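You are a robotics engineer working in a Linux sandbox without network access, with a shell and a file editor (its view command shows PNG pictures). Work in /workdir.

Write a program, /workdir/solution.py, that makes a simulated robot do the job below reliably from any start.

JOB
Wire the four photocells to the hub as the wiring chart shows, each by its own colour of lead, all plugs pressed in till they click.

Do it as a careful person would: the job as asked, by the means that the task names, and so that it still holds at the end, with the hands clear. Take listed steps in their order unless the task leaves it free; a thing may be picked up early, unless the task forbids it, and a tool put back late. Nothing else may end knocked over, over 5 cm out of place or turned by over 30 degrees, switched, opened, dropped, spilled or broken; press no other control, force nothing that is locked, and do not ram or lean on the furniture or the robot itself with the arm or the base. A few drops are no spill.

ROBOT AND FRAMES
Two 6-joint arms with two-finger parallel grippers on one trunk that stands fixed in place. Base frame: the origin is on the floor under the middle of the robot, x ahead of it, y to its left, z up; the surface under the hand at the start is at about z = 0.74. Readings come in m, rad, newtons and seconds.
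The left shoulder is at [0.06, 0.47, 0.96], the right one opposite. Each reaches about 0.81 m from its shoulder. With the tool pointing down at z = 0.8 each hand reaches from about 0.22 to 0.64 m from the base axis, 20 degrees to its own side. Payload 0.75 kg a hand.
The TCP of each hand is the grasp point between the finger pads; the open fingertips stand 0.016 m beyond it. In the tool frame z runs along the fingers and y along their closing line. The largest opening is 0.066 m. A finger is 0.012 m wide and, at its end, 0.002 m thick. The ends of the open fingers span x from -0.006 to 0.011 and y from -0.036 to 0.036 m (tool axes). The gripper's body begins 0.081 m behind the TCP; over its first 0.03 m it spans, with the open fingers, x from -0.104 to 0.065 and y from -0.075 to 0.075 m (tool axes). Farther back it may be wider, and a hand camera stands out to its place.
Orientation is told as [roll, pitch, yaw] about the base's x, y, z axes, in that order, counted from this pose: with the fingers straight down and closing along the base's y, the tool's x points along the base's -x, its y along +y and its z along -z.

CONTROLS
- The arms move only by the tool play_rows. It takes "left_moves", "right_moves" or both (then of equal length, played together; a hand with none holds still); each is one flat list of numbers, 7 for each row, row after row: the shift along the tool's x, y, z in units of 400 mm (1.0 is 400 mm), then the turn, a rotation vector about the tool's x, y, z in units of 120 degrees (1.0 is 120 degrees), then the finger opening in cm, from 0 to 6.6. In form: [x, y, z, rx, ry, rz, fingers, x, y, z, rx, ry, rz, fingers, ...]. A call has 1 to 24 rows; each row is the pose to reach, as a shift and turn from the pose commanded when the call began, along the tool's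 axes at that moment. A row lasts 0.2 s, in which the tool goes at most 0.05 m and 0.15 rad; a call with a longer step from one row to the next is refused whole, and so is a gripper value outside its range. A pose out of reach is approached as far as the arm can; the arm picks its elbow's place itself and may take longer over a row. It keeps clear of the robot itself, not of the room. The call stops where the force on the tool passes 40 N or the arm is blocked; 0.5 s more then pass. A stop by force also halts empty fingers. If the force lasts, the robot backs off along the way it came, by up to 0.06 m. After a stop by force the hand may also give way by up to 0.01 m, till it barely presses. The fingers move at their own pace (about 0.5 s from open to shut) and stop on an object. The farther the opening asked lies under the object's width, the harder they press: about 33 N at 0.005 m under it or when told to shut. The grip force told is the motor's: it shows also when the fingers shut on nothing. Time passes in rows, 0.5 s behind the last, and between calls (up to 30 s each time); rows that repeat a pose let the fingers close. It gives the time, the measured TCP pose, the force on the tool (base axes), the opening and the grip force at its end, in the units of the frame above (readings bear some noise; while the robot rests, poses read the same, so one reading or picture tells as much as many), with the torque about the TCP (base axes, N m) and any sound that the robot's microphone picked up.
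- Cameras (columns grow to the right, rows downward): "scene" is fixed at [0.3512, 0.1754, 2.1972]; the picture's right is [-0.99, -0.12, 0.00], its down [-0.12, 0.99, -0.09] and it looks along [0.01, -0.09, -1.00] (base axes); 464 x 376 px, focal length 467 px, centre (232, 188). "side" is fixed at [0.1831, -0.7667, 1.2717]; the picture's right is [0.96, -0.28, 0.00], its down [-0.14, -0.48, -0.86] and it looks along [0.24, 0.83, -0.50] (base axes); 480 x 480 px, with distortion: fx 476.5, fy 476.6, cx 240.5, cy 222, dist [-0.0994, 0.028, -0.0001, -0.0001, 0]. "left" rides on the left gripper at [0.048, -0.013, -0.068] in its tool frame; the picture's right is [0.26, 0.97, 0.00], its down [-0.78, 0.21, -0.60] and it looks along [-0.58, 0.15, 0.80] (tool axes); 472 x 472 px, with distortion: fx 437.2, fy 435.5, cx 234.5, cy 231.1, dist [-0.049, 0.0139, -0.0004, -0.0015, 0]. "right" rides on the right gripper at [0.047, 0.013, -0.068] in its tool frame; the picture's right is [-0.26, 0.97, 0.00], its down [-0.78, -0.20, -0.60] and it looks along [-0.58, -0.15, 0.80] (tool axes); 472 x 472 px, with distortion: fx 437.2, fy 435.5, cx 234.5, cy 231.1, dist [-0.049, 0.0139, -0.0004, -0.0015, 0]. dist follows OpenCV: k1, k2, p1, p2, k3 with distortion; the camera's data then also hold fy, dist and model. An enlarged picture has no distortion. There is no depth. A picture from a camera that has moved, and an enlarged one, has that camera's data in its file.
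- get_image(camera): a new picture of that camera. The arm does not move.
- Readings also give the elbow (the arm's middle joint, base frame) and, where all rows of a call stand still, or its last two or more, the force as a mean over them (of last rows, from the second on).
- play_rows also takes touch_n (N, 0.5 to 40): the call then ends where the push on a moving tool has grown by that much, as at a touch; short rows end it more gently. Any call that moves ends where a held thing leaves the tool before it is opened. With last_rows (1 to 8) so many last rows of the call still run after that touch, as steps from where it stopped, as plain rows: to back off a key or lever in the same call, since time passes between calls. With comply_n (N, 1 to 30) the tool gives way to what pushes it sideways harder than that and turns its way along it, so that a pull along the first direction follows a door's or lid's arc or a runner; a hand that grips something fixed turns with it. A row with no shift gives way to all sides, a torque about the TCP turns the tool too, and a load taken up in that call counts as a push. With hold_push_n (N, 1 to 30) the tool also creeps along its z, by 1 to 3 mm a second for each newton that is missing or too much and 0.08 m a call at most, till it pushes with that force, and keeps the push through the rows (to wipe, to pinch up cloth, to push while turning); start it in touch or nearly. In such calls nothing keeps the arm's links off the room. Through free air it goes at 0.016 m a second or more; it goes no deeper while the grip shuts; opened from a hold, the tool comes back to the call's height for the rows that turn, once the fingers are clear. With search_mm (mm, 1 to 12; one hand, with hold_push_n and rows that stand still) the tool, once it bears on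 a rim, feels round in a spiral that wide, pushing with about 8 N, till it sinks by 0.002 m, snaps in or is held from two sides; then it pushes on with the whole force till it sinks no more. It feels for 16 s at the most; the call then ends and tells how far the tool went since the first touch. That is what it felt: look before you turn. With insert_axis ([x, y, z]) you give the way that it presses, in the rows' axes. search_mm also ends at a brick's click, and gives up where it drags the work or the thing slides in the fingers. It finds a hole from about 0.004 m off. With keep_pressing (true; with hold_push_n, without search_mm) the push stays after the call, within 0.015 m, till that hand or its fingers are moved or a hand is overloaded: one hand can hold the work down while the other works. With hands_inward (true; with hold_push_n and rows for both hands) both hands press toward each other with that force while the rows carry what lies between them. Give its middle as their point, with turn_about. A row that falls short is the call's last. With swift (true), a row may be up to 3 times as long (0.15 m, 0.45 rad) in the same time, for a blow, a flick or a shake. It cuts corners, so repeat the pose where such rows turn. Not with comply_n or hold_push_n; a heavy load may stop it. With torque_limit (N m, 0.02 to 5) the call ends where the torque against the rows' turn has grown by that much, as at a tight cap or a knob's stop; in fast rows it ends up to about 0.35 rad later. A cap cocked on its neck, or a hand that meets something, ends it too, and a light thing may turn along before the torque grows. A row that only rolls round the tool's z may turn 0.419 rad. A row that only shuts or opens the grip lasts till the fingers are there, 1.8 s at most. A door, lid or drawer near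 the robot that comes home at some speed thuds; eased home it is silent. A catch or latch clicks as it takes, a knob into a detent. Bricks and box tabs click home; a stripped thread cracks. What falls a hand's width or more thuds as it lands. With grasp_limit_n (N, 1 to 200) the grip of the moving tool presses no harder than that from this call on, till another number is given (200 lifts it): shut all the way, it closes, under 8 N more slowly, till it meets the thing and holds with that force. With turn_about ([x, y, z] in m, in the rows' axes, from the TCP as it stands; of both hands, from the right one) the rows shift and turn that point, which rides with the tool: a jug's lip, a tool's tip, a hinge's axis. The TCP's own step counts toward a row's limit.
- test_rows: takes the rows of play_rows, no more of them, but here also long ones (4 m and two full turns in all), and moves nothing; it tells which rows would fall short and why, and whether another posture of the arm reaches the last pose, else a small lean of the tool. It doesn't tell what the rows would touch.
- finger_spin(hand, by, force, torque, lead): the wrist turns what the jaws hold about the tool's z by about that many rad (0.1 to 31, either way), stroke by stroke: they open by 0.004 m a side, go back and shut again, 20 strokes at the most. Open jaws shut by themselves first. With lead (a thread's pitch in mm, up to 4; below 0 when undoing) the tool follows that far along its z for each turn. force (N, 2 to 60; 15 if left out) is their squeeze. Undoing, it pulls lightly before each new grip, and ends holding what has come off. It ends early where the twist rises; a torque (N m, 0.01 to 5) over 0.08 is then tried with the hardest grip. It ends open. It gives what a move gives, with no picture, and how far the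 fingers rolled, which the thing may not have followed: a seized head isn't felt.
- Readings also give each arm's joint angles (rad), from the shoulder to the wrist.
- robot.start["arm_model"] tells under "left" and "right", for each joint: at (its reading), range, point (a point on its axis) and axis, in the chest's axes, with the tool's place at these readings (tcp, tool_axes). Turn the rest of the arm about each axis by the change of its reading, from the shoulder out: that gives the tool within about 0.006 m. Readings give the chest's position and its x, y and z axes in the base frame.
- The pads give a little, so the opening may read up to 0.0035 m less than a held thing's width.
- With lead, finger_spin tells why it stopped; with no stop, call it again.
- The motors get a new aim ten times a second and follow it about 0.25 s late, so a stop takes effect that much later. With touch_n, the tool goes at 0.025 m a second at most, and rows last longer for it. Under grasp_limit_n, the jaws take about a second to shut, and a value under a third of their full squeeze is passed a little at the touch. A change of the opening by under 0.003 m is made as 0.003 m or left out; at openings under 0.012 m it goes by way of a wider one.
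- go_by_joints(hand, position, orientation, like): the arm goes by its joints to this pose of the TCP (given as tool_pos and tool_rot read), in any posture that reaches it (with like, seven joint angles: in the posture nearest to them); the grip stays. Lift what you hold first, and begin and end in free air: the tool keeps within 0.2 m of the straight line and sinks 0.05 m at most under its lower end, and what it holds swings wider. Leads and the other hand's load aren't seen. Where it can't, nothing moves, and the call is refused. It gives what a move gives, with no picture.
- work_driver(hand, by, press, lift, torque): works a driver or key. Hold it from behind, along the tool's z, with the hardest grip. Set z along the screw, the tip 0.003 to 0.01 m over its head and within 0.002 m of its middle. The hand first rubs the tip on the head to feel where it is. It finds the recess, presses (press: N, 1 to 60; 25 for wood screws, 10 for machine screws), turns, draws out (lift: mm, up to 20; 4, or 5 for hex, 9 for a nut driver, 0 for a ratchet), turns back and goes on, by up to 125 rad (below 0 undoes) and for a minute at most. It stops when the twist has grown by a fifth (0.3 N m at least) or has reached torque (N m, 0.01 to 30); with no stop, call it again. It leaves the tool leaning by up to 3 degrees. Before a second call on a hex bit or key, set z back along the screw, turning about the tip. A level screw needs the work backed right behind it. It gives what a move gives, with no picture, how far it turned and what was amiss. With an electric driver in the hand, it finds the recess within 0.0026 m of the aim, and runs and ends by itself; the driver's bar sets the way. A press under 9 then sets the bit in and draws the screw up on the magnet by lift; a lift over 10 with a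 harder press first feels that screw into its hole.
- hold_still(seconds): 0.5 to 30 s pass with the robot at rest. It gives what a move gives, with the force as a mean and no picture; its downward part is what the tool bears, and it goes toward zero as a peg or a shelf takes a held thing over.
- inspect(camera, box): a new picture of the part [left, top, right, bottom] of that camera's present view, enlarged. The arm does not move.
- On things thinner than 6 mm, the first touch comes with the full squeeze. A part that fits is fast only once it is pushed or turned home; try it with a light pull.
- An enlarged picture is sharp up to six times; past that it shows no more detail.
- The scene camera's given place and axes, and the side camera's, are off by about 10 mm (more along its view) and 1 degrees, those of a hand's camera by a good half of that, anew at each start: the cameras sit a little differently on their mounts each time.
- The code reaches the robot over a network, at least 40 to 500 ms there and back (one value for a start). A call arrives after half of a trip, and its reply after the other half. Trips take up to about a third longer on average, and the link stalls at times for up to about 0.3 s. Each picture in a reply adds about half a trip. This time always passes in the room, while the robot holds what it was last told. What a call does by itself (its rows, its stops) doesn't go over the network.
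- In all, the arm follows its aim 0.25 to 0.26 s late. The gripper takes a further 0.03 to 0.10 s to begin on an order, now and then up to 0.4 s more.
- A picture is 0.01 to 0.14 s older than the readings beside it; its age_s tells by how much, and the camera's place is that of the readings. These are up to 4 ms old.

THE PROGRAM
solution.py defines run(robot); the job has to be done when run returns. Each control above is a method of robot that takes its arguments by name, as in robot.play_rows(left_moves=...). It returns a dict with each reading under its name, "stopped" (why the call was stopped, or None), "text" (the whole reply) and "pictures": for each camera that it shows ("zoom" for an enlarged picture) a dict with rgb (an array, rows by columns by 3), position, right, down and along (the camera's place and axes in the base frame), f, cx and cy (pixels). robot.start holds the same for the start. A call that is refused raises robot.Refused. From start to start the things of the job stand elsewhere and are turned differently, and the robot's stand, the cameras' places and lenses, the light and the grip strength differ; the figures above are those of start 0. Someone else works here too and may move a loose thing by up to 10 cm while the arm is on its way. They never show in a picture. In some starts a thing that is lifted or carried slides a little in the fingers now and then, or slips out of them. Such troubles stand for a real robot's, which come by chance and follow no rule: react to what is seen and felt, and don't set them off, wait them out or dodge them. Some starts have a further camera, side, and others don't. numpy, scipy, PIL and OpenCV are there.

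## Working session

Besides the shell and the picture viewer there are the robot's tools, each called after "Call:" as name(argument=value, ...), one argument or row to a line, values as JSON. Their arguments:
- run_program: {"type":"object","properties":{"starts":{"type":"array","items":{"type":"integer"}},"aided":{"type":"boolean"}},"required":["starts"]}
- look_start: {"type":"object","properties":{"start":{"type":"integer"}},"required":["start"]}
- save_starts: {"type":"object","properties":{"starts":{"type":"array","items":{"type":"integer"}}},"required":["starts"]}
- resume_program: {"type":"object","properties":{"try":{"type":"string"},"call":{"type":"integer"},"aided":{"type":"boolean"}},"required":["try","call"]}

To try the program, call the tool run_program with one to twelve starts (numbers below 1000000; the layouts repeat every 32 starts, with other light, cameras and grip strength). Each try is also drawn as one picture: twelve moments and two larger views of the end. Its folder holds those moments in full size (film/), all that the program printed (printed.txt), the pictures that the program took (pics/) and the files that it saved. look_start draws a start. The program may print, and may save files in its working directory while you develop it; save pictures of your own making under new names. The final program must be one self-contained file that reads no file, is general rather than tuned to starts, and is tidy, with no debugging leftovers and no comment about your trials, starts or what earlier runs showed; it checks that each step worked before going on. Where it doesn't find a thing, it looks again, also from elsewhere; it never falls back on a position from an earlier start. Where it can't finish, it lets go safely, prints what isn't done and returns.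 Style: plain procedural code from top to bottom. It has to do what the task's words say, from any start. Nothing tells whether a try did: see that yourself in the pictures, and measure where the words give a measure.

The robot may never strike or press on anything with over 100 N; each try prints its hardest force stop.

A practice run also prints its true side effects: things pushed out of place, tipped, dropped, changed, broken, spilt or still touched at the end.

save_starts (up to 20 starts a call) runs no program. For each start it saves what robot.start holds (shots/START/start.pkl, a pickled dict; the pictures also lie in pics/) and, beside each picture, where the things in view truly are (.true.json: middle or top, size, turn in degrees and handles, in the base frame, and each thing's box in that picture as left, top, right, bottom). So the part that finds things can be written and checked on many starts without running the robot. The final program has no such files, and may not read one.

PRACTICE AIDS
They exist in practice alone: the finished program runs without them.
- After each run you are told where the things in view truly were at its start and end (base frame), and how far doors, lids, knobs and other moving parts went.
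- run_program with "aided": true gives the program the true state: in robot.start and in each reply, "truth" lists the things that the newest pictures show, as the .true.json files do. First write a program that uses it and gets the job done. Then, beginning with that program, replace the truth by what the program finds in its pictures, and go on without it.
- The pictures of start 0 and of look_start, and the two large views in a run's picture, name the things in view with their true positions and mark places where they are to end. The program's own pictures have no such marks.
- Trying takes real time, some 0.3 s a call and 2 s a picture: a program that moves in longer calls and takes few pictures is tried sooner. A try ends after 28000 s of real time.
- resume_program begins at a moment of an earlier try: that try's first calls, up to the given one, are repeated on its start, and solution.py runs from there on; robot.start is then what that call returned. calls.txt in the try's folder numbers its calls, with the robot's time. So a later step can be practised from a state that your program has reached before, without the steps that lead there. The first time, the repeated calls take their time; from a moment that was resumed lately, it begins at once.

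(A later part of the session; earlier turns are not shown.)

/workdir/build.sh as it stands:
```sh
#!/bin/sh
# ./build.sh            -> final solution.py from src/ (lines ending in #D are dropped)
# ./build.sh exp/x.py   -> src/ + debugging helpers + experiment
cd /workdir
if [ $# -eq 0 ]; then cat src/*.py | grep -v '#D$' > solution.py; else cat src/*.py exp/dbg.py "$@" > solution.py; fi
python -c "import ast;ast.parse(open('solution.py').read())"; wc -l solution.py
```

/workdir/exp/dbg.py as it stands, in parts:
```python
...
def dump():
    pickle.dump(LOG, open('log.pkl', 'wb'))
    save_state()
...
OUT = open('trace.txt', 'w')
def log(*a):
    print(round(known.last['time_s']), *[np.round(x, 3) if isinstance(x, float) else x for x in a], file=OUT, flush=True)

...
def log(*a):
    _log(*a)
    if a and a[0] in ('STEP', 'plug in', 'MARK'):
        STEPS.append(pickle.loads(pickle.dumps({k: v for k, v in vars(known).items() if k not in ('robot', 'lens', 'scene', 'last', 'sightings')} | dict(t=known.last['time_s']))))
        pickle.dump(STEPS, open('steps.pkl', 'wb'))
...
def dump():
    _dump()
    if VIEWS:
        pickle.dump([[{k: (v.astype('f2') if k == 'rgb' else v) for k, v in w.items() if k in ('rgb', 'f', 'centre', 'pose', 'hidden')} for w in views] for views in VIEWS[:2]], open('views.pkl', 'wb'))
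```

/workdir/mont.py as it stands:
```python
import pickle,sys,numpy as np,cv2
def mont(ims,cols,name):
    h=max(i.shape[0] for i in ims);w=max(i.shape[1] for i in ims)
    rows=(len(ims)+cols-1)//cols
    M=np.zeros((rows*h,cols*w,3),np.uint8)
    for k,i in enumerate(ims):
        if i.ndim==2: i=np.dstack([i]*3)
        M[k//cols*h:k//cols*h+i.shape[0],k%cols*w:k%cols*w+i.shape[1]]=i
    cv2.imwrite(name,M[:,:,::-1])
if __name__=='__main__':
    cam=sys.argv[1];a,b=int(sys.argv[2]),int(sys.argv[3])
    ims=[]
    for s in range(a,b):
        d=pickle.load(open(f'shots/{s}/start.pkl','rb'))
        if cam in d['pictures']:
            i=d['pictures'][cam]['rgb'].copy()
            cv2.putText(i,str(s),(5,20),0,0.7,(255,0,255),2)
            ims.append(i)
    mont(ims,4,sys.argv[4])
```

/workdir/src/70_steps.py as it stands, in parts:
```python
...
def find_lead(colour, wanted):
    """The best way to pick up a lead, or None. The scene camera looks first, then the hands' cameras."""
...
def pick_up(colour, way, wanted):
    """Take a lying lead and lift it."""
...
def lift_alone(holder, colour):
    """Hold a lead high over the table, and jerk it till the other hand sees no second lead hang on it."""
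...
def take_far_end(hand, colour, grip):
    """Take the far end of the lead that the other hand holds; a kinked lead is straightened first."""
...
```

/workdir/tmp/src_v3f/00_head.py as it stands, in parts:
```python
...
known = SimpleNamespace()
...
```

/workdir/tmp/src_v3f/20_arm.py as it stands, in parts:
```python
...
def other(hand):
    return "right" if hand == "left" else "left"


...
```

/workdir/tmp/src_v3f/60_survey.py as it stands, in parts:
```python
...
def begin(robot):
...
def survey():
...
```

```bash
cd /workdir && cat src/75_plugging.py src/80_job.py; cat exp/dbg.py exp/job.py; cat tb.sh tr.sh sub.py
```

```text
# ---------------------------------------------------------------- plugging in

IN_HOLE = 0.0033  # a pin that stands on a socket's rim gets less deep than this
OFFSETS = 0.001 * np.array([(0, 0), (0, 0), (2.2, 0), (-2.2, 0), (0, 2.2), (0, -2.2), (4, 1), (-4, -1)])


def pin_depth(hand, socket):
    return socket_place(socket)[2] - apply(tool(hand) @ known.held[hand], PLUG_TIP * UP)[2]


def pin_in_hole(hand, socket):
    miss = apply(tool(hand) @ known.held[hand], PLUG_TIP * UP) - socket_place(socket)
    log("no click", 1e3 * miss)  #D
    return pin_depth(hand, socket) > IN_HOLE and np.hypot(*miss[:2]) < 0.005


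def press(hand, point, forces, hopeless):
    """Press down ever harder till there is a click or it is hopeless(force). Tells whether it clicked."""
    clicks = known.sounds["snap"]

    def done(force):
        log("  press", force, (1e3 * (apply(tool(hand), point) - first)).round(1), known.last[hand + "_ft_force"], known.last.get("heard"))  #D
        return known.sounds["snap"] > clicks or hopeless(force)

    first = apply(tool(hand), point)  #D
    bear_on(hand, point, forces, done)
    return known.sounds["snap"] > clicks


def press_by_boot(hand, socket):
    """Press a plug that is part way in by its boot, where the fingers can't slide down it. Tells if it clicked."""
    corner, before = FINGERTIPS[1], tool(hand)
    plug, R = before @ known.held[hand], before[:3, :3]
    boot = socket_place(socket) + (PLUG_TIP + PLUG_FACE + 0.002 - pin_depth(hand, socket)) * UP
    goal = pose(R, boot + 0.005 * unit(R[:, 2] * [1, 1, 0]) - R @ corner)
    known.grip[hand] = None
    set_fingers(hand, 0.02)
    move(hand, shifted(goal, 0.003 * UP), 0.01)
    settle(hand, goal, 0.001)
    set_fingers(hand, 0)
    log("boot", 1e3 * width(hand))  #D
    snap(hand, tag="boot")  #D
    if width(hand) > 0.003 and press(hand, corner, np.arange(8, 33, 4),
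                                     lambda _: apply(tool(hand), corner)[2] < boot[2] - 0.012):
        return True
    set_fingers(hand, 0.024)
    settle(hand, before)
    close_on(hand, plug, "plug")
    return False


def draw_out(hand, socket):
    if known.grip[hand] and pin_depth(hand, socket) > 0:
        bear_on(hand, known.held[hand][:3, 3], -np.arange(4, 29, 4), lambda _: pin_depth(hand, socket) < 0)


def clear_socket(hand, colour, socket, heading):
    """Draw the pin out of a socket, and with it brush off any cord that lies there."""
    draw_out(hand, socket)
    place = socket_place(socket)
    move(hand, upright_pose(known.held[hand], place + 0.022 * UP, heading), 0.01)
    check_grip(hand)
    held = held_plug(hand, colour)
    for out in 0.018 * level_directions(6):
        stroke = [upright_pose(held, place + step, heading)
                  for step in (0.0027 * UP, out + 0.0027 * UP, out - 0.006 * UP, out + 0.01 * UP, 0.01 * UP)]
        if ease(hand, stroke[2], 0.012, known.seated) > 0:
            settle(hand, stroke[0], 0.0008)
            look(hand, place, socket)  #D
            for T in stroke[1:]:
                move(hand, T, 0.008)


def try_socket(hand, colour, socket, heading, offset):
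    """Lower the held plug onto a socket, offset (ahead, left) from its middle, and press. Tells if it clicked."""
    place = socket_place(socket) + about_z(heading)[:, :2] @ offset
    move(hand, upright_pose(known.held[hand], place + 0.022 * UP, heading), 0.015)
    check_grip(hand)
    held = held_plug(hand, colour)
    if room_to_press(hand, held, upright_pose(held, place - 0.01 * UP, heading), 0.012, known.seated) < -0.3:
        raise Trouble(f"the {colour} plug has turned in the fingers")
    tip = apply(held, PLUG_TIP * UP)
    move(hand, upright_pose(held, place + 0.011 * UP, heading))
    settle(hand, upright_pose(held, place + 0.005 * UP, heading), 0.001, 4)
    log("tip error", 1e3 * (apply(tool(hand), tip) - place))  #D
    look(hand, place, socket)  #D
    clicks = known.sounds["snap"]
    for height in (0.001, -0.003):
        move(hand, upright_pose(held, place + height * UP, heading), 0.002)
        log("tip error", 1e3 * (apply(tool(hand), tip) - place), known.last[hand + "_ft_force"])  #D
    if known.sounds["snap"] > clicks or press(hand, tip, PRESSES, lambda force: (
            force > 7 and not IN_HOLE < pin_depth(hand, socket) < 0.013)):
        return True
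    check_grip(hand)
    held_plug(hand, colour, free=False)
    return False


def press_home(hand, colour, socket, heading):
    """Try a socket till the plug clicks: a little aside after a miss, in other ways after a jam."""
    misses = jams = 0
    while not try_socket(hand, colour, socket, heading, OFFSETS[misses]):
        if not pin_in_hole(hand, socket):
            misses += 1
            move_by(hand, 0.012 * UP, 0.005)
        elif jams and press_by_boot(hand, socket):
            break
        else:
            jams += 1
            clear_socket(hand, colour, socket, heading)
        if misses == len(OFFSETS) or jams == 4:
            known.failures[hand, socket] += 1
            raise Trouble(f"the {colour} plug does not go into {socket}")
    log("CLICK", socket, OFFSETS[misses], jams)  #D


def plug_in(hand, colour, socket):
    """Take the held plug to a socket and press it in; the other hand follows if it holds the lead too."""
    held, place, helper = known.held[hand], socket_place(socket), other(hand)
    heading, rating = plug_in_heading(hand, socket, held, known.seated)
    log("plug in", hand, socket, np.degrees(heading), rating)  #D
    rise(hand, 0.95)
    for tip, lean in ((place * [1, 1, 0] + (PLATE_Z + 0.17) * UP, 0.7), (place + 0.022 * UP, 0.6)):
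        goals = {hand: upright_pose(held, tip, heading)}
        if known.grip[helper]:
            goals[helper] = escort_pose(helper, goals[hand], lean)
        glide(goals, 0.025)
    try:
        press_home(hand, colour, socket, heading)
    except Trouble:
        draw_out(hand, socket)
        raise
    known.seated[socket], known.troubles = colour, 0
    let_go(hand, 0.024)


# ---------------------------------------------------------------- the job

ROUNDS = 4  # how often the work on one lead is begun at the most


def fitness(hand, sockets, plugged):
    """How well a hand reaches all these sockets, one after the other; less well where it has failed before."""
    return min(plug_in_heading(hand, socket, USUAL_HOLD, [*plugged, *sockets[:k]])[1]
               * 0.4 ** known.failures[hand, socket] for k, socket in enumerate(sockets))


def holds_well(hand, colour, socket):
    """Whether a hand holds its plug so that it can press it into a socket."""
    held = held_plug(hand, colour)
    reach = max(np.cross(FINGERTIPS - held[:3, 3], held[:3, 2])[:, 1])
    rating = plug_in_heading(hand, socket, held, known.seated)[1]
    log("hold", reach, rating)  #D
    return rating > 0.1 and reach > 0.003


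def first_end_step(colour, socket, able):
    """With both ends free: one hand that is able is to hold a plug, and the other the neck of the other plug."""
    holders = [hand for hand in SIDE if known.grip[hand]]
    plugger = next((hand for hand in able if known.grip[hand] == "plug"), None)
    if plugger and known.grip[other(plugger)] == "neck":
        put_below(plugger)
        if holds_well(plugger, colour, socket):
            plug_in(plugger, colour, socket)
        else:
            let_go(plugger)
    elif len(holders) == 2:
        loser = other(plugger) if plugger else max(SIDE, key=lambda hand: (known.grip[hand] != "neck", hand in able))
        put_below(loser)
        let_go(loser)
    elif holders:
        free = other(holders[0])
        take_far_end(free, colour, "plug" if free in able and not plugger else "neck")
    else:
        wanted = {(hand, grip): 0.4 * (other(hand) in able) for hand in SIDE for grip in ("neck", "cord")}
        wanted.update({(hand, "plug"): 0.6 * (hand in able) - 0.3 + 0.8 * (known.troubles > 0) for hand in SIDE})
        way = find_lead(colour, wanted)
        if way is None:
            raise Trouble(f"the {colour} lead is nowhere to be picked up")
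        pick_up(colour, way, wanted)
        lift_alone(way.hand, colour)


def second_end_step(colour, filled, socket, able):
    """With one end in its socket: a hand that is able is to hold the other plug."""
    holders = [hand for hand in SIDE if known.grip[hand]]
    plugger = next((hand for hand in able if known.grip[hand] == "plug"), None)
    if plugger and holds_well(plugger, colour, socket):
        if known.grip[other(plugger)]:
            let_go(other(plugger))
            park(other(plugger))
        plug_in(plugger, colour, socket)
    elif len(holders) == 2:
        let_go(next((hand for hand in able if known.grip[hand] != "neck"), able[0]))
    elif holders and other(holders[0]) in able and known.grip[holders[0]] == "neck" and known.troubles < 2:
        take_near_end(other(holders[0]), colour, filled)
    elif holders:
        lay_down(holders[0], filled, able)
    else:
        wanted = {(hand, "plug"): 0.5 for hand in able}
        wanted.update({(other(hand), "neck"): 0 for hand in able if known.troubles < 2})
        way = find_lead(colour, wanted)
        if way is None:
            unplug(max(SIDE, key=lambda hand: fitness(hand, [filled], known.seated.keys() - {filled})), colour, filled)
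        else:
            pick_up(colour, way, wanted)


def recover():
    """After a trouble: see what the hands still hold, and clear the empty ones away."""
    rest()
    for hand in SIDE:
        with suppress(Trouble):
            check_grip(hand)
    for hand in SIDE:
        if not known.grip[hand] and np.linalg.norm(tool(hand)[:3, 3] - park_pose(hand)[:3, 3]) > 0.05:
            let_go(hand)
            park(hand)


def wire(colour, sockets):
    """Join two sockets with the lead of one colour, a step at a time as things stand."""
    known.troubles = 0
    for _ in range(24):
        empty = [socket for socket in sockets if socket not in known.seated]
        if not empty:
            return
        rated = {hand: fitness(hand, empty, known.seated) for hand in SIDE}
        able = [hand for hand in sorted(SIDE, key=rated.get, reverse=True)
                if rated[hand] >= min(0.35, max(rated.values()))]
        log("STEP", colour, able, known.grip, empty)  #D
        try:
            if len(empty) == 2:
                first_end_step(colour, empty[0], able)
            else:
                second_end_step(colour, sockets[empty[0] == sockets[0]], empty[0], able)
        except Trouble as trouble:
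            log("TROUBLE", trouble)  #D
            shot("trouble", 0.8)  #D
            known.troubles += 1
            if known.troubles == 4:
                raise
            recover()
            if known.troubles == 2 and len(empty) == 2 and "plug" not in known.grip.values():
                clear_hands()
    raise Trouble(f"no end to the work on the {colour} lead")


def clear_hands(sockets=()):
    """Put down the lead for these sockets if a hand still holds it, and park the hands."""
    filled = next((socket for socket in sockets if socket in known.seated), None)
    with suppress(Trouble):
        recover()
        holders = sorted((hand for hand in SIDE if known.grip[hand]), key=lambda hand: tool(hand)[2, 3])
        for hand in holders[:-1]:
            let_go(hand)
            park(hand)
        for hand in holders[-1:]:
            lay_down(hand, filled)
    for hand in SIDE:
        with suppress(Trouble):
            if known.grip[hand]:
                let_go(hand)
            park(hand)


def check_seated():
    """Look whether every plug that has clicked still stands in its socket; one that doesn't is to be done again."""
    if any(over_rig(hand) for hand in SIDE):
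        return
    view = scene_view(apply(known.rig, [0.05, 0, 0]), 0.45)
    body = grid([-0.004, 0, 0.004], [-0.004, 0, 0.004], [0.016, 0.022, 0.028])
    for socket, colour in list(known.seated.items()):
        if nearest(colour_share(view, colour), project(view, socket_place(socket) + body)).mean() < 0.08:
            log("PULLED", socket)  #D
            del known.seated[socket]


def outlook(colour, wiring, plugged):
    """How well the hands reach the sockets of this lead and then, in their best order, those of the rest."""
    empty = [socket for socket in wiring[colour] if socket not in plugged]
    rating, plugged = max(fitness(hand, empty, plugged) for hand in SIDE), {*plugged, *empty}
    later = [outlook(name, wiring, plugged) for name in COLOURS if not plugged >= set(wiring[name])]
    return min(0.6, rating) + max(later, default=0)


def next_lead(colours, wiring):
    """Which of these leads to wire next.

    What counts most is to leave room for the others. After that the inner photocells come first, since cords
    later crowd them, and then the lead that lies nearest to the rig.
    """
    def merit(colour):
        distance = min([clearance_from_rig(place[None, :3, 3]) for view in views
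                        for _, place, _ in places_to_hold(view, colour)], default=0.3)
        return outlook(colour, wiring, known.seated) - 0.6 * abs(SOCKETS[wiring[colour][0]][1]) - 0.1 * distance

    views = table_views()
    return max(colours, key=merit)


def run(robot):
    begin(robot)
    try:
        survey()
        wiring = read_chart()
    except Trouble as trouble:
        clear_hands()
        print(f"Nothing is wired: {trouble}.")
        return
    show_calibration(); save_state("state0.pkl")  #D
    rounds = Counter()
    while True:
        check_seated()
        unwired = [colour for colour in COLOURS if not known.seated.keys() >= set(wiring[colour])]
        fewest = min([rounds[colour] for colour in unwired], default=ROUNDS)
        if fewest == ROUNDS:
            break
        colour = next_lead([colour for colour in unwired if rounds[colour] // 2 == fewest // 2], wiring)
        rounds[colour] += 1
        try:
            wire(colour, wiring[colour])
        except Trouble as trouble:
            print(f"The {colour} lead is put down again: {trouble}.")
        clear_hands(wiring[colour])
    for colour in unwired:
        print(f"Not done: the {colour} lead from {wiring[colour][0]} to {wiring[colour][1]}.")
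    if not unwired:
        log("ALL DONE")  #D
        print("All four photocells are wired; each plug clicked home.")


# ======== development helpers (not part of the final program)
import pickle, time, os
np.set_printoptions(precision=4, suppress=True, linewidth=200)
LOG = []
def truth(name, r=None):
    return [t for t in (r or known.last).get('truth', []) if t['name'] == name]
def true_plugs(c, r=None):
    out = []
    for t in truth(c + ' plug', r):
        yaw, tilt = np.radians([t.get('yaw', 0), t.get('tilt', 0)])
        out.append((np.array(t['centre']), t.get('yaw'), t.get('tilt')))
    return out
def say(h, tag=''):
    r = known.last; T = tool(h)
    print(tag, r['time_s'], T[:3, 3], 'z', T[:3, 2].round(3), 'F', r[h + '_ft_force'], 'w', r[h + '_width'], r[h + '_grip_force'], r['stopped'] or '')
def extra(r=None):
    r = r or known.last
    log('   ', {k: v for k, v in r.items() if k not in ('text', 'truth', 'pictures', 'time_s', 'stopped') and not k.startswith(('left_', 'right_', 'chest')) and 'joints allow' not in k})
def snap(cam, box=None, tag=''):
    r = known.robot.inspect(camera=cam, box=[int(b) for b in box]) if box is not None else known.robot.get_image(camera=cam)
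    p = r['pictures']['zoom' if box is not None else cam]
    LOG.append(dict(cam=cam, tag=tag, pic=p, truth=r.get('truth'), tool={h: tool(h) for h in SIDE}, width={h: width(h) for h in SIDE}))
    return r
def around(cam, X, size, tag=''):
    c = known.cams[cam]; d = np.array(X) - c['position']; z = d @ c['along']
    u = c['cx'] + c['f'] * (d @ c['right']) / z; v = c['cy'] + c['f'] * (d @ c['down']) / z
    H, W = c['rgb'].shape[:2]
    u = np.clip(u, size / 2, W - size / 2); v = np.clip(v, size / 2, H - size / 2)
    return snap(cam, [u - size / 2, v - size / 2, u + size / 2, v + size / 2], tag)
def dump():
    pickle.dump(LOG, open('log.pkl', 'wb'))
    save_state()
def save_state(name='state.pkl'):
    pickle.dump({k: v for k, v in vars(known).items() if k not in ('robot',)}, open(name, 'wb'))
def show_calibration():
    log('rig', known.rig[:3, 3], turn_of(known.rig[:3, :3])[2], 'rms', calibrate(), 'sightings', len(known.sightings))
    for h in SIDE: log(h, np.degrees(known.offsets[h]).round(2), known.mount[h][:3, 3])
def resume(robot, path):
    vars(known).update(pickle.load(open(path, 'rb')))
    known.robot = robot
    rest()
OUT = open('trace.txt', 'w')
def log(*a):
    print(round(known.last['time_s']), *[np.round(x, 3) if isinstance(x, float) else x for x in a], file=OUT, flush=True)

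TAG = ['']
_take = take
def take(camera, box=None):
    p = _take(camera, box)
    LOG.append(dict(cam=camera, tag=TAG[0], pic=dict(p, rgb=cv2.imencode('.jpg', p['rgb'], [cv2.IMWRITE_JPEG_QUALITY, 90, cv2.IMWRITE_JPEG_SAMPLING_FACTOR, cv2.IMWRITE_JPEG_SAMPLING_FACTOR_444])[1]), t=known.last['time_s'], tool={h: tool(h) for h in SIDE},
                    width={h: width(h) for h in SIDE}, held=dict(getattr(known, 'held', {})), seated=dict(known.seated)))
    return p
def snap(cam, tag=''):
    TAG[0]=tag; take(cam); TAG[0]=''
def look(h,place,tag):
    u=np.clip(project(dict(known.lens[h],pose=tool(h)@known.mount[h]),place+0.006*UP),80,390)
    TAG[0]='look '+tag; take(h,[*(u-80),*(u+80)]); TAG[0]=''
def shot(tag,span=0.45):
    TAG[0]='shot '+tag; scene_view(apply(known.rig,[0.05,0,0]),span); TAG[0]=''

STEPS = []
_log = log
def log(*a):
    _log(*a)
    if a and a[0] in ('STEP', 'plug in', 'MARK'):
        STEPS.append(pickle.loads(pickle.dumps({k: v for k, v in vars(known).items() if k not in ('robot', 'lens', 'scene', 'last', 'sightings')} | dict(t=known.last['time_s']))))
        pickle.dump(STEPS, open('steps.pkl', 'wb'))
def resume_step(robot, run):
    """state0.pkl plus the last step's state before the moment resumed"""
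    vars(known).update(pickle.load(open(f'/workdir/runs/{run}/state0.pkl', 'rb')))
    known.robot = robot; r = robot.hold_still(seconds=0.5)
    vars(known).update([s for s in pickle.load(open(f'/workdir/runs/{run}/steps.pkl', 'rb')) if s['t'] <= r['time_s']][-1])
    keep(r); save_state('state0.pkl')

VIEWS = []
_dump = dump
def dump():
    _dump()
    if VIEWS:
        pickle.dump([[{k: (v.astype('f2') if k == 'rgb' else v) for k, v in w.items() if k in ('rgb', 'f', 'centre', 'pose', 'hidden')} for w in views] for views in VIEWS[:2]], open('views.pkl', 'wb'))
_run = run
def run(robot):
    try:
        _run(robot)
    except Exception as e:
        import traceback; traceback.print_exc(file=OUT); print('CRASH',repr(e))
    finally:
        dump()
#!/bin/sh
# tb.sh RUN : troubles of each start of a run
for d in runs/$1_start*; do printf "%s: " ${d#runs/}; grep -E "TROUBLE|FELT|no click|boot|ALL DONE|PULLED|Error|HEARD [^Ns]" $d/trace.txt | sed -E 's/\(the readings.*//; s/; the commanded.*//; s/ STOP None//' | cut -c1-110 | tr '\n' '|'; echo; done
#!/bin/sh
# tr.sh RUN : short story of each start of a run
for d in runs/$1_start*; do echo "== $d"; grep -E "STEP|TROUBLE|CLICK|no click|boot|ALL DONE|STOP [a-zA-Z]{5}" $d/trace.txt | sed -E "s/\{'left': '?([A-Za-z]+)'?, 'right': '?([A-Za-z]+)'?\}/\1,\2/; s/\['//g; s/'\]//g; s/', '/+/g; s/\(the readings.*//; s/STEP //; s/None/-/g" | cut -c1-${W:-150} | tr '\n' '|' ; echo; done
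def sub(f,a,b):
    s=open(f).read(); assert s.count(a)==1,(f,a,s.count(a)); open(f,'w').write(s.replace(a,b))
def between(f,a,b,new):
    s=open(f).read(); i=s.index(a); j=s.index(b,i) if b else len(s); open(f,'w').write(s[:i]+new+s[j:])
```

```bash
cd /workdir && cat exp/e21.py; cat runs/043_start94/printed.txt | tail -20; ls runs/043_start94; cat at.py; cat dev.py
```

```text
def shake(hand, shifts):
    R = tool(hand)[:3, :3]
    play({hand: [pose(p=R.T @ s) for s in shifts] + [pose()]}, swift=True)
def rider(hand, c2, tag):
    rest(2)
    TAG[0] = tag; take(other(hand)); TAG[0] = ''
    r = known.robot.get_image(camera='scene')
    z = [round(t['centre'][2], 2) for t in r['truth'] if t['name'].startswith(c2)]
    log("RIDER", tag, z, 1e3 * width(hand))
    return max(z + [0]) > 0.8
def run(robot):
    begin(robot); known.troubles = 0
    try:
        survey()
        r = known.robot.get_image(camera='scene')
        mid = {t['name'].split()[0]: np.array(t['centre']) for t in r['truth'] if t['name'].endswith('lead')}
        pair = ("green", "blue") if np.linalg.norm(mid['green'] - mid['blue']) < np.linalg.norm(mid['red'] - mid['yellow']) else ("red", "yellow")
        hand = "left" if pair[0] == "green" else "right"
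        colour, c2 = pair
        wanted = {(hand, "neck"): 0.4, (hand, "plug"): 0}
        pick_up(colour, find_lead(colour, wanted), wanted)
        place = np.array([0.36, 0.33 * SIDE[hand], 1.34])
        carry(hand, carrying_pose(hand, np.array([0.33, tool(hand)[1, 3], 1.34])))
        carry(hand, carrying_pose(hand, place))
        move(other(hand), pose(aim(np.pi / 2 * SIDE[hand] * 0.85, 0.63), [0.3, -0.1 * SIDE[hand], 1.05]))
        on = rider(hand, c2, "lifted")
        X = np.array([1.0, 0, 0]); Y = np.array([0, 1.0, 0])
        modes = [("jerk", [0.1 * UP * (k % 2 == 0) for k in range(22)]),
                 ("fast", [0.04 * X * (-1) ** k for k in range(22)]),
                 ("jerk2", [0.14 * UP * (k % 4 < 2) for k in range(22)]),
                 ("slow", [0.05 * X * (-1) ** (k // 2) for k in range(22)]),
                 ("whirl", [0.05 * (X * np.cos(k * np.pi / 2) + Y * np.sin(k * np.pi / 2)) for k in range(22)])]
        for name, shifts in modes:
            if on:
                shake(hand, shifts)
                on = rider(hand, c2, name)
    except Exception as e:
        import traceback; traceback.print_exc(file=OUT); print('CRASH', repr(e))
    dump()
calls.txt
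film
film.png
log.pkl
pics
printed.txt
solution.py
state.pkl
trace.txt
# at.py COLS RUN:t0:t1[:cam/tag substring] ... -> tmp/a.png of pictures taken in those time spans
import sys
exec(open('dev.py').read())
ims=[]
for a in sys.argv[2:]:
    run,t0,t1,*sel=a.split(':'); L=logs(run)
    for i,e in enumerate(L):
        if float(t0)<=round(e['t'])<=float(t1) and (not sel or sel[0] in e['cam']+'/'+e['tag']):
            s=float(os.environ.get('S',0.6)); im=cv2.resize(np.clip(e['pic']['rgb']*float(os.environ.get('G',1.2)),0,255).astype('u1'),(int(472*s),int(472*s)),interpolation=cv2.INTER_AREA)
            cv2.putText(im,f"{run[9:]} #{i} {e['tag']} t{e['t']:.0f}",(4,im.shape[0]-6),0,.42,(255,0,255),1);ims.append(im)
mont(ims[:24],int(sys.argv[1]),'tmp/a.png')
import glob,pickle,json,time
for f in sorted(glob.glob('/workdir/src/*.py')): exec(compile(open(f).read(),f,'exec'))
from mont import mont
np.set_printoptions(precision=4,suppress=True,linewidth=220)
def rtool(h,r): return pose(Rotation.from_euler('xyz',r[h+'_tool_rot']).as_matrix()@FINGERS_DOWN,r[h+'_tool_pos'])
def draw(view,T,outline,im=None,k=1,col=(255,0,255)):
    if im is None: im=cv2.resize(np.clip(view['rgb'],0,255).astype('u1'),None,fx=k,fy=k,interpolation=cv2.INTER_CUBIC)
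    px,n=edge_pixels(view,T,outline[0],outline[1])
    for p,d in zip((px+.5)*k-.5,n):
        if np.abs(p).max()<5000:
            cv2.line(im,tuple(np.round(p*16).astype(int)),tuple(np.round((p+3*d)*16).astype(int)),(0,255,255),1,cv2.LINE_AA,4)
            cv2.circle(im,tuple(np.round(p*16).astype(int)),14,col,-1,cv2.LINE_AA,4)
    return im
def logs(run):
    L=pickle.load(open(f'/workdir/runs/{run}/log.pkl','rb'))
    for e in L:
        if e['pic']['rgb'].ndim<3: e['pic']['rgb']=cv2.imdecode(e['pic']['rgb'],1)
    return L
def state(run): vars(known).update(pickle.load(open(f'/workdir/runs/{run}/state.pkl','rb')))
def log(*a): print(*a)
TAG=['']
import os
if os.path.exists('/workdir/tmp/a.png'): os.remove('/workdir/tmp/a.png')
```

```bash
cd /workdir && cat > exp/e22.py <<'E'
def heights(tag):
    r = known.robot.get_image(camera='scene')
    log("TRUTH", tag, {t['name']: round(t['centre'][2], 2) for t in r['truth'] if t['name'].endswith('lead')})
def run(robot):
    begin(robot); known.troubles = 0
    try:
        survey()
        r = known.robot.get_image(camera='scene')
        mid = {t['name'].split()[0]: np.array(t['centre']) for t in r['truth'] if t['name'].endswith('lead')}
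        pair = ("green", "blue") if np.linalg.norm(mid['green'] - mid['blue']) < np.linalg.norm(mid['red'] - mid['yellow']) else ("red", "yellow")
        hand = "left" if pair[0] == "green" else "right"
        colour, c2 = pair
        wanted = {(hand, "neck"): 0.4, (hand, "plug"): 0}
        pick_up(colour, find_lead(colour, wanted), wanted)
        lift_alone(hand, colour)
        heights("alone")
        take_far_end(other(hand), colour, "plug")
        heights("taken")
    except Exception as e:
        import traceback; traceback.print_exc(file=OUT); print('CRASH', repr(e))
    dump()
E
./build.sh exp/e22.py
```

```text
2157 solution.py
```

Call:
run_program(
  starts=[94,70,30,31,11,6],
  aided=true,
)

```text
start 94: the program ran to its end; ended at 176 s after 122 calls; force stops 0; side effects: red cell lead a is still touched; red cell lead is still touched; red cell lead a does not stay where it was left; picture: runs/044_start94/film.png
truly, at the start (base frame, m): yellow lead middle [0.393, -0.207, 0.745]; yellow plug middle [0.275, -0.257, 0.746], turned -57.0 degrees; yellow plug middle [0.303, -0.297, 0.746], turned -58.0 degrees; green lead middle [0.539, 0.35, 0.743]; green plug middle [0.412, 0.33, 0.746], turned -70.0 degrees; green plug middle [0.428, 0.285, 0.746], turned -70.0 degrees; blue lead middle [0.408, 0.496, 0.743]; blue plug middle [0.28, 0.494, 0.746], turned -78.0 degrees; blue plug middle [0.29, 0.447, 0.746], turned -78.0 degrees; red lead middle [0.405, -0.207, 0.745]; red plug middle [0.312, -0.109, 0.746], turned -129.0 degrees; red plug middle [0.291, -0.165, 0.747], turned -129.0 degrees; wiring chart middle [0.719, 0.123, 0.873], turned -93.0 degrees
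truly, at the end (base frame, m): yellow lead middle [0.41, -0.226, 0.748]; yellow plug middle [0.354, -0.327, 0.748], turned 126.0 degrees; yellow plug middle [0.398, -0.322, 0.747], turned -160.0 degrees; green lead middle [0.539, 0.35, 0.743]; green plug middle [0.412, 0.33, 0.746], turned -70.0 degrees; green plug middle [0.428, 0.285, 0.746], turned -70.0 degrees; blue lead middle [0.408, 0.496, 0.743]; blue plug middle [0.28, 0.494, 0.746], turned -78.0 degrees; blue plug middle [0.29, 0.447, 0.746], turned -78.0 degrees; red lead middle [0.304, 0.003, 1.173]; red plug middle [0.292, 0.005, 0.95], turned -178.0 degrees; red plug middle [0.301, -0.016, 1.284], turned 35.0 degrees

start 70: the program ran to its end; ended at 138 s after 104 calls; force stops 0; side effects: green cell lead a is still touched; green cell lead is still touched; picture: runs/044_start70/film.png
truly, at the start (base frame, m): yellow lead middle [0.372, -0.266, 0.743]; yellow plug middle [0.254, -0.317, 0.746], turned -56.0 degrees; yellow plug middle [0.281, -0.356, 0.746], turned -56.0 degrees; green lead middle [0.425, 0.288, 0.745]; green plug middle [0.294, 0.274, 0.746], turned -75.0 degrees; green plug middle [0.318, 0.224, 0.746], turned -75.0 degrees; blue lead middle [0.41, 0.321, 0.744]; blue plug middle [0.312, 0.406, 0.746], turned -121.0 degrees; blue plug middle [0.294, 0.366, 0.746], turned -123.0 degrees; red lead middle [0.396, -0.109, 0.761]; red plug middle [0.278, -0.14, 0.746], turned -67.0 degrees; red plug middle [0.297, -0.184, 0.746], turned -67.0 degrees; wiring chart middle [0.679, -0.053, 0.873], turned -91.0 degrees
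truly, at the end (base frame, m): yellow lead middle [0.372, -0.266, 0.743]; yellow plug middle [0.254, -0.317, 0.746], turned -56.0 degrees; yellow plug middle [0.281, -0.356, 0.746], turned -56.0 degrees; green lead middle [0.303, -0.019, 1.185]; green plug middle [0.311, -0.017, 0.962], turned 44.0 degrees; green plug middle [0.301, 0.002, 1.268], turned 144.0 degrees; blue lead middle [0.396, 0.227, 0.748]; blue plug middle [0.341, 0.335, 0.747], turned 19.0 degrees; blue plug middle [0.305, 0.315, 0.747], turned 52.0 degrees; red lead middle [0.396, -0.109, 0.761]; red plug middle [0.278, -0.14, 0.746], turned -67.0 degrees; red plug middle [0.297, -0.184, 0.746], turned -67.0 degrees; wiring chart middle [0.679, -0.053, 0.873], turned -91.0 degrees

start 30: the program ran to its end; ended at 144 s after 105 calls; force stops 0; side effects: red cell lead b is still touched; red cell lead is still touched; picture: runs/044_start30/film.png
truly, at the start (base frame, m): yellow lead middle [0.393, -0.207, 0.745]; yellow plug middle [0.275, -0.257, 0.746], turned -57.0 degrees; yellow plug middle [0.303, -0.297, 0.746], turned -58.0 degrees; green lead middle [0.539, 0.35, 0.743]; green plug middle [0.412, 0.33, 0.746], turned -70.0 degrees; green plug middle [0.428, 0.285, 0.746], turned -70.0 degrees; blue lead middle [0.408, 0.496, 0.743]; blue plug middle [0.28, 0.494, 0.746], turned -78.0 degrees; blue plug middle [0.29, 0.447, 0.746], turned -78.0 degrees; red lead middle [0.405, -0.207, 0.745]; red plug middle [0.312, -0.109, 0.746], turned -129.0 degrees; red plug middle [0.291, -0.165, 0.747], turned -129.0 degrees; wiring chart middle [0.719, 0.123, 0.873], turned -93.0 degrees
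truly, at the end (base frame, m): yellow lead middle [0.308, -0.224, 0.744]; yellow plug middle [0.398, -0.143, 0.747], turned 137.0 degrees; yellow plug middle [0.415, -0.156, 0.747], turned 120.0 degrees; green lead middle [0.539, 0.35, 0.743]; green plug middle [0.412, 0.33, 0.746], turned -70.0 degrees; green plug middle [0.428, 0.285, 0.746], turned -70.0 degrees; blue lead middle [0.408, 0.496, 0.743]; blue plug middle [0.28, 0.494, 0.746], turned -78.0 degrees; blue plug middle [0.29, 0.447, 0.746], turned -78.0 degrees; red lead middle [0.297, 0.015, 1.184]; red plug middle [0.302, -0.004, 1.265], turned 2.0 degrees; red plug middle [0.309, 0.021, 0.964], turned 168.0 degrees; wiring chart middle [0.719, 0.123, 0.873], turned -93.0 degrees

start 31: the program ran to its end; ended at 170 s after 102 calls; force stops 0; side effects: none; picture: runs/044_start31/film.png
truly, at the start (base frame, m): yellow lead middle [0.435, -0.306, 0.745]; yellow plug middle [0.315, -0.354, 0.747], turned -62.0 degrees; yellow plug middle [0.342, -0.395, 0.746], turned -55.0 degrees; green lead middle [0.455, 0.265, 0.743]; green plug middle [0.33, 0.237, 0.746], turned -67.0 degrees; green plug middle [0.348, 0.193, 0.746], turned -67.0 degrees; blue lead middle [0.51, 0.37, 0.743]; blue plug middle [0.387, 0.408, 0.746], turned -96.0 degrees; blue plug middle [0.382, 0.36, 0.746], turned -96.0 degrees; red lead middle [0.379, -0.287, 0.744]; red plug middle [0.269, -0.228, 0.746], turned -113.0 degrees; red plug middle [0.251, -0.269, 0.746], turned -109.0 degrees; wiring chart middle [0.632, -0.051, 0.873], turned -90.0 degrees
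truly, at the end (base frame, m): yellow lead middle [0.313, -0.371, 0.749]; yellow plug middle [0.441, -0.362, 0.747], turned 91.0 degrees; yellow plug middle [0.434, -0.378, 0.747], turned 87.0 degrees; green lead middle [0.455, 0.265, 0.743]; green plug middle [0.33, 0.237, 0.746], turned -67.0 degrees; green plug middle [0.348, 0.193, 0.746], turned -67.0 degrees; blue lead middle [0.51, 0.37, 0.743]; blue plug middle [0.387, 0.408, 0.746], turned -96.0 degrees; blue plug middle [0.382, 0.36, 0.746], turned -96.0 degrees; red lead middle [0.326, -0.398, 0.751]; red plug middle [0.425, -0.433, 0.747], turned 94.0 degrees; red plug middle [0.327, -0.413, 0.747], turned 104.0 degrees; short belt module middle [0.275, -0.82, 0.747], turned -91.0 degrees; long belt module middle [0.185, -0.835, 0.747], turned -88.0 degrees; long belt module middle [0.365, -0.835, 0.747], turned -91.0 degrees; long belt module middle [0.275, -0.935, 0.747], turned -93.0 degrees
CRASH Trouble('another lead hangs on the red one')

start 11: the program ran to its end; ended at 132 s after 101 calls; force stops 0; side effects: red cell lead b is still touched; red cell lead is still touched; picture: runs/044_start11/film.png
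truly, at the start (base frame, m): yellow lead middle [0.401, -0.28, 0.744]; yellow plug middle [0.277, -0.324, 0.746], turned -60.0 degrees; yellow plug middle [0.308, -0.36, 0.746], turned -63.0 degrees; green lead middle [0.449, 0.364, 0.743]; green plug middle [0.324, 0.336, 0.746], turned -67.0 degrees; green plug middle [0.343, 0.292, 0.746], turned -67.0 degrees; blue lead middle [0.451, 0.473, 0.743]; blue plug middle [0.324, 0.478, 0.746], turned -82.0 degrees; blue plug middle [0.33, 0.431, 0.746], turned -82.0 degrees; red lead middle [0.398, -0.221, 0.745]; red plug middle [0.294, -0.163, 0.746], turned -103.0 degrees; red plug middle [0.27, -0.19, 0.746], turned -109.0 degrees; wiring chart middle [0.65, 0.128, 0.873], turned -96.0 degrees
truly, at the end (base frame, m): yellow lead middle [0.331, -0.213, 0.747]; yellow plug middle [0.261, -0.315, 0.747], turned 142.0 degrees; yellow plug middle [0.289, -0.331, 0.747], turned 164.0 degrees; green lead middle [0.449, 0.364, 0.743]; green plug middle [0.324, 0.336, 0.746], turned -67.0 degrees; green plug middle [0.343, 0.292, 0.746], turned -67.0 degrees; blue lead middle [0.451, 0.473, 0.743]; blue plug middle [0.324, 0.478, 0.746], turned -82.0 degrees; blue plug middle [0.33, 0.431, 0.746], turned -82.0 degrees; red lead middle [0.306, 0.021, 1.192]; red plug middle [0.298, -0.001, 1.262], turned 29.0 degrees; red plug middle [0.313, 0.017, 0.975], turned 114.0 degrees; wiring chart middle [0.65, 0.128, 0.873], turned -96.0 degrees

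start 6: the program ran to its end; ended at 141 s after 106 calls; force stops 0; side effects: green cell lead a is still touched; green cell lead is still touched; picture: runs/044_start6/film.png
truly, at the start (base frame, m): yellow lead middle [0.372, -0.266, 0.743]; yellow plug middle [0.254, -0.317, 0.746], turned -56.0 degrees; yellow plug middle [0.281, -0.356, 0.746], turned -56.0 degrees; green lead middle [0.425, 0.288, 0.745]; green plug middle [0.294, 0.274, 0.746], turned -75.0 degrees; green plug middle [0.318, 0.224, 0.746], turned -75.0 degrees; blue lead middle [0.41, 0.321, 0.744]; blue plug middle [0.312, 0.406, 0.746], turned -121.0 degrees; blue plug middle [0.294, 0.366, 0.746], turned -123.0 degrees; red lead middle [0.396, -0.109, 0.761]; red plug middle [0.278, -0.14, 0.746], turned -67.0 degrees; red plug middle [0.297, -0.184, 0.746], turned -67.0 degrees
truly, at the end (base frame, m): yellow lead middle [0.372, -0.266, 0.743]; yellow plug middle [0.254, -0.317, 0.746], turned -56.0 degrees; yellow plug middle [0.281, -0.356, 0.746], turned -56.0 degrees; green lead middle [0.31, -0.019, 1.184]; green plug middle [0.318, -0.016, 0.961], turned 56.0 degrees; green plug middle [0.303, -0.001, 1.266], turned 157.0 degrees; blue lead middle [0.394, 0.224, 0.748]; blue plug middle [0.341, 0.332, 0.747], turned 17.0 degrees; blue plug middle [0.306, 0.314, 0.747], turned 51.0 degrees; red lead middle [0.396, -0.109, 0.761]; red plug middle [0.278, -0.14, 0.746], turned -67.0 degrees; red plug middle [0.297, -0.184, 0.746], turned -67.0 degrees; wiring chart middle [0.679, -0.053, 0.873], turned -91.0 degrees
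```

```bash
cd /workdir && for d in runs/044_start*; do echo "== $d"; grep -E "moved|JERK|TRUTH|HEARD|grip" $d/trace.txt | cut -c1-160; done; S=0.55 PYTHONPATH=$PYTHONPATH:. python at.py 6 044_start31:85:175:left 044_start94:85:140:left
```

```text
== runs/044_start11
79 grip right neck 2.5 33.4
82 grip right neck 2.2 32.6
102 grip right neck 2.2 33.1
102 moved blue [np.int64(0), np.int64(0)]
102 moved green [np.int64(0), np.int64(0)]
102 moved yellow [np.int64(0), np.int64(0)]
102 TRUTH alone {'yellow lead': 0.75, 'green lead': 0.74, 'blue lead': 0.74, 'red lead': 1.2}
112 grip right neck 2.2 32.9
114 grip right neck 2.2 33.5
116 grip right neck 2.2 32.7
118 grip right neck 2.2 33.3
121 grip right neck 2.2 32.3
123 grip right neck 2.2 32.5
126 grip right neck 2.2 32.8
128 grip right neck 2.2 33.2
132 grip left plug 11.5 33.2
132 TRUTH taken {'yellow lead': 0.75, 'green lead': 0.74, 'blue lead': 0.74, 'red lead': 1.19}
== runs/044_start30
87 grip right neck 2.4 33.4
91 grip right neck 2.4 32.7
111 grip right neck 2.4 33.0
111 moved blue [np.int64(0), np.int64(0)]
111 moved green [np.int64(0), np.int64(0)]
111 moved yellow [np.int64(0), np.int64(0)]
111 TRUTH alone {'yellow lead': 0.74, 'green lead': 0.74, 'blue lead': 0.74, 'red lead': 1.19}
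122 grip right neck 2.4 33.0
124 grip right neck 2.4 33.3
126 grip right neck 2.4 33.1
128 grip right neck 2.4 33.1
131 grip right neck 2.4 33.1
133 grip right neck 2.4 33.4
136 grip right neck 2.4 32.5
138 grip right neck 2.4 32.8
143 grip left plug 11.4 33.2
143 TRUTH taken {'yellow lead': 0.74, 'green lead': 0.74, 'blue lead': 0.74, 'red lead': 1.18}
== runs/044_start31
76 grip right neck 2.6 32.5
79 grip right neck 2.6 33.0
98 grip right neck 2.6 32.7
98 moved blue [np.int64(0), np.int64(0)]
98 moved green [np.int64(0), np.int64(0)]
98 moved yellow [np.int64(444), np.int64(908)]
106 JERKED [ 0.3487 -0.3229  1.1797]
112 grip right neck 2.4 32.6
112 moved blue [np.int64(0), np.int64(0)]
112 moved green [np.int64(0), np.int64(0)]
112 moved yellow [np.int64(460), np.int64(887)]
120 JERKED [ 0.3518 -0.3258  1.1717]
126 grip right neck 2.2 33.0
126 moved blue [np.int64(0), np.int64(0)]
126 moved green [np.int64(0), np.int64(0)]
126 moved yellow [np.int64(445), np.int64(898)]
134 JERKED [ 0.3503 -0.3221  1.1785]
140 grip right neck 1.9 32.7
140 moved blue [np.int64(0), np.int64(0)]
140 moved green [np.int64(0), np.int64(0)]
140 moved yellow [np.int64(470), np.int64(958)]
147 JERKED [ 0.3588 -0.3248  1.1775]
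== runs/044_start6
81 grip left neck 2.6 32.9
84 grip left neck 2.6 32.8
104 grip left neck 2.6 33.4
104 moved blue [np.int64(0), np.int64(0)]
104 moved red [np.int64(0), np.int64(0)]
104 moved yellow [np.int64(0), np.int64(0)]
104 TRUTH alone {'yellow lead': 0.74, 'green lead': 1.19, 'blue lead': 0.75, 'red lead': 0.76}
116 grip left neck 2.6 32.7
117 grip left neck 2.6 33.0
119 grip left neck 2.6 33.5
121 grip left neck 2.6 32.8
123 grip left neck 2.6 33.3
125 grip left neck 2.6 32.4
127 grip left neck 2.6 33.3
130 grip left neck 2.6 33.1
132 grip left neck 2.6 32.9
135 grip left neck 2.6 32.8
137 grip left neck 2.6 33.6
141 grip right plug 11.5 32.5
141 TRUTH taken {'yellow lead': 0.74, 'green lead': 1.18, 'blue lead': 0.75, 'red lead': 0.76}
== runs/044_start70
80 grip left neck 1.9 32.9
84 grip left neck 1.9 32.9
103 grip left neck 1.9 33.1
103 moved blue [np.int64(0), np.int64(0)]
103 moved red [np.int64(0), np.int64(0)]
103 moved yellow [np.int64(0), np.int64(0)]
103 TRUTH alone {'yellow lead': 0.74, 'green lead': 1.19, 'blue lead': 0.75, 'red lead': 0.76}
114 grip left neck 1.9 33.2
116 grip left neck 1.9 33.2
118 grip left neck 1.9 32.8
120 grip left neck 1.9 33.1
122 grip left neck 1.9 32.7
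125 grip left neck 1.9 33.5
127 grip left neck 1.9 33.4
130 grip left neck 1.9 32.9
132 grip left neck 1.9 33.3
137 grip right plug 11.6 32.9
137 TRUTH taken {'yellow lead': 0.74, 'green lead': 1.19, 'blue lead': 0.75, 'red lead': 0.76}
== runs/044_start94
79 grip right neck 2.2 32.7
82 grip right neck 2.2 33.3
103 grip right neck 2.2 33.3
103 moved blue [np.int64(0), np.int64(0)]
103 moved green [np.int64(0), np.int64(0)]
103 moved yellow [np.int64(778), np.int64(1025)]
110 JERKED [ 0.3457 -0.3319  1.1797]
116 grip right neck 2.2 33.0
116 moved blue [np.int64(0), np.int64(0)]
116 moved green [np.int64(0), np.int64(0)]
116 moved yellow [np.int64(822), np.int64(960)]
124 JERKED [ 0.344  -0.3281  1.1969]
130 grip right neck 2.0 33.0
130 moved blue [np.int64(0), np.int64(0)]
130 moved green [np.int64(0), np.int64(0)]
130 moved yellow [np.int64(888), np.int64(995)]
138 HEARD thud STOP None
138 JERKED [ 0.3465 -0.3278  1.174 ]
144 grip right neck 2.0 32.3
144 moved blue [np.int64(0), np.int64(0)]
144 moved green [np.int64(0), np.int64(0)]
144 moved yellow [np.int64(0), np.int64(0)]
144 TRUTH alone {'yellow lead': 0.75, 'green lead': 0.74, 'blue lead': 0.74, 'red lead': 1.18}
155 grip right neck 2.0 33.1
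157 grip right neck 2.0 33.0
159 grip right neck 2.0 32.7
162 grip right neck 2.0 32.9
166 grip right neck 2.0 33.4
168 grip right neck 2.0 33.1
171 grip right neck 2.0 32.8
172 grip right neck 2.0 33.1
176 grip left plug 11.3 32.9
176 TRUTH taken {'yellow lead': 0.75, 'green lead': 0.74, 'blue lead': 0.74, 'red lead': 1.17}
```

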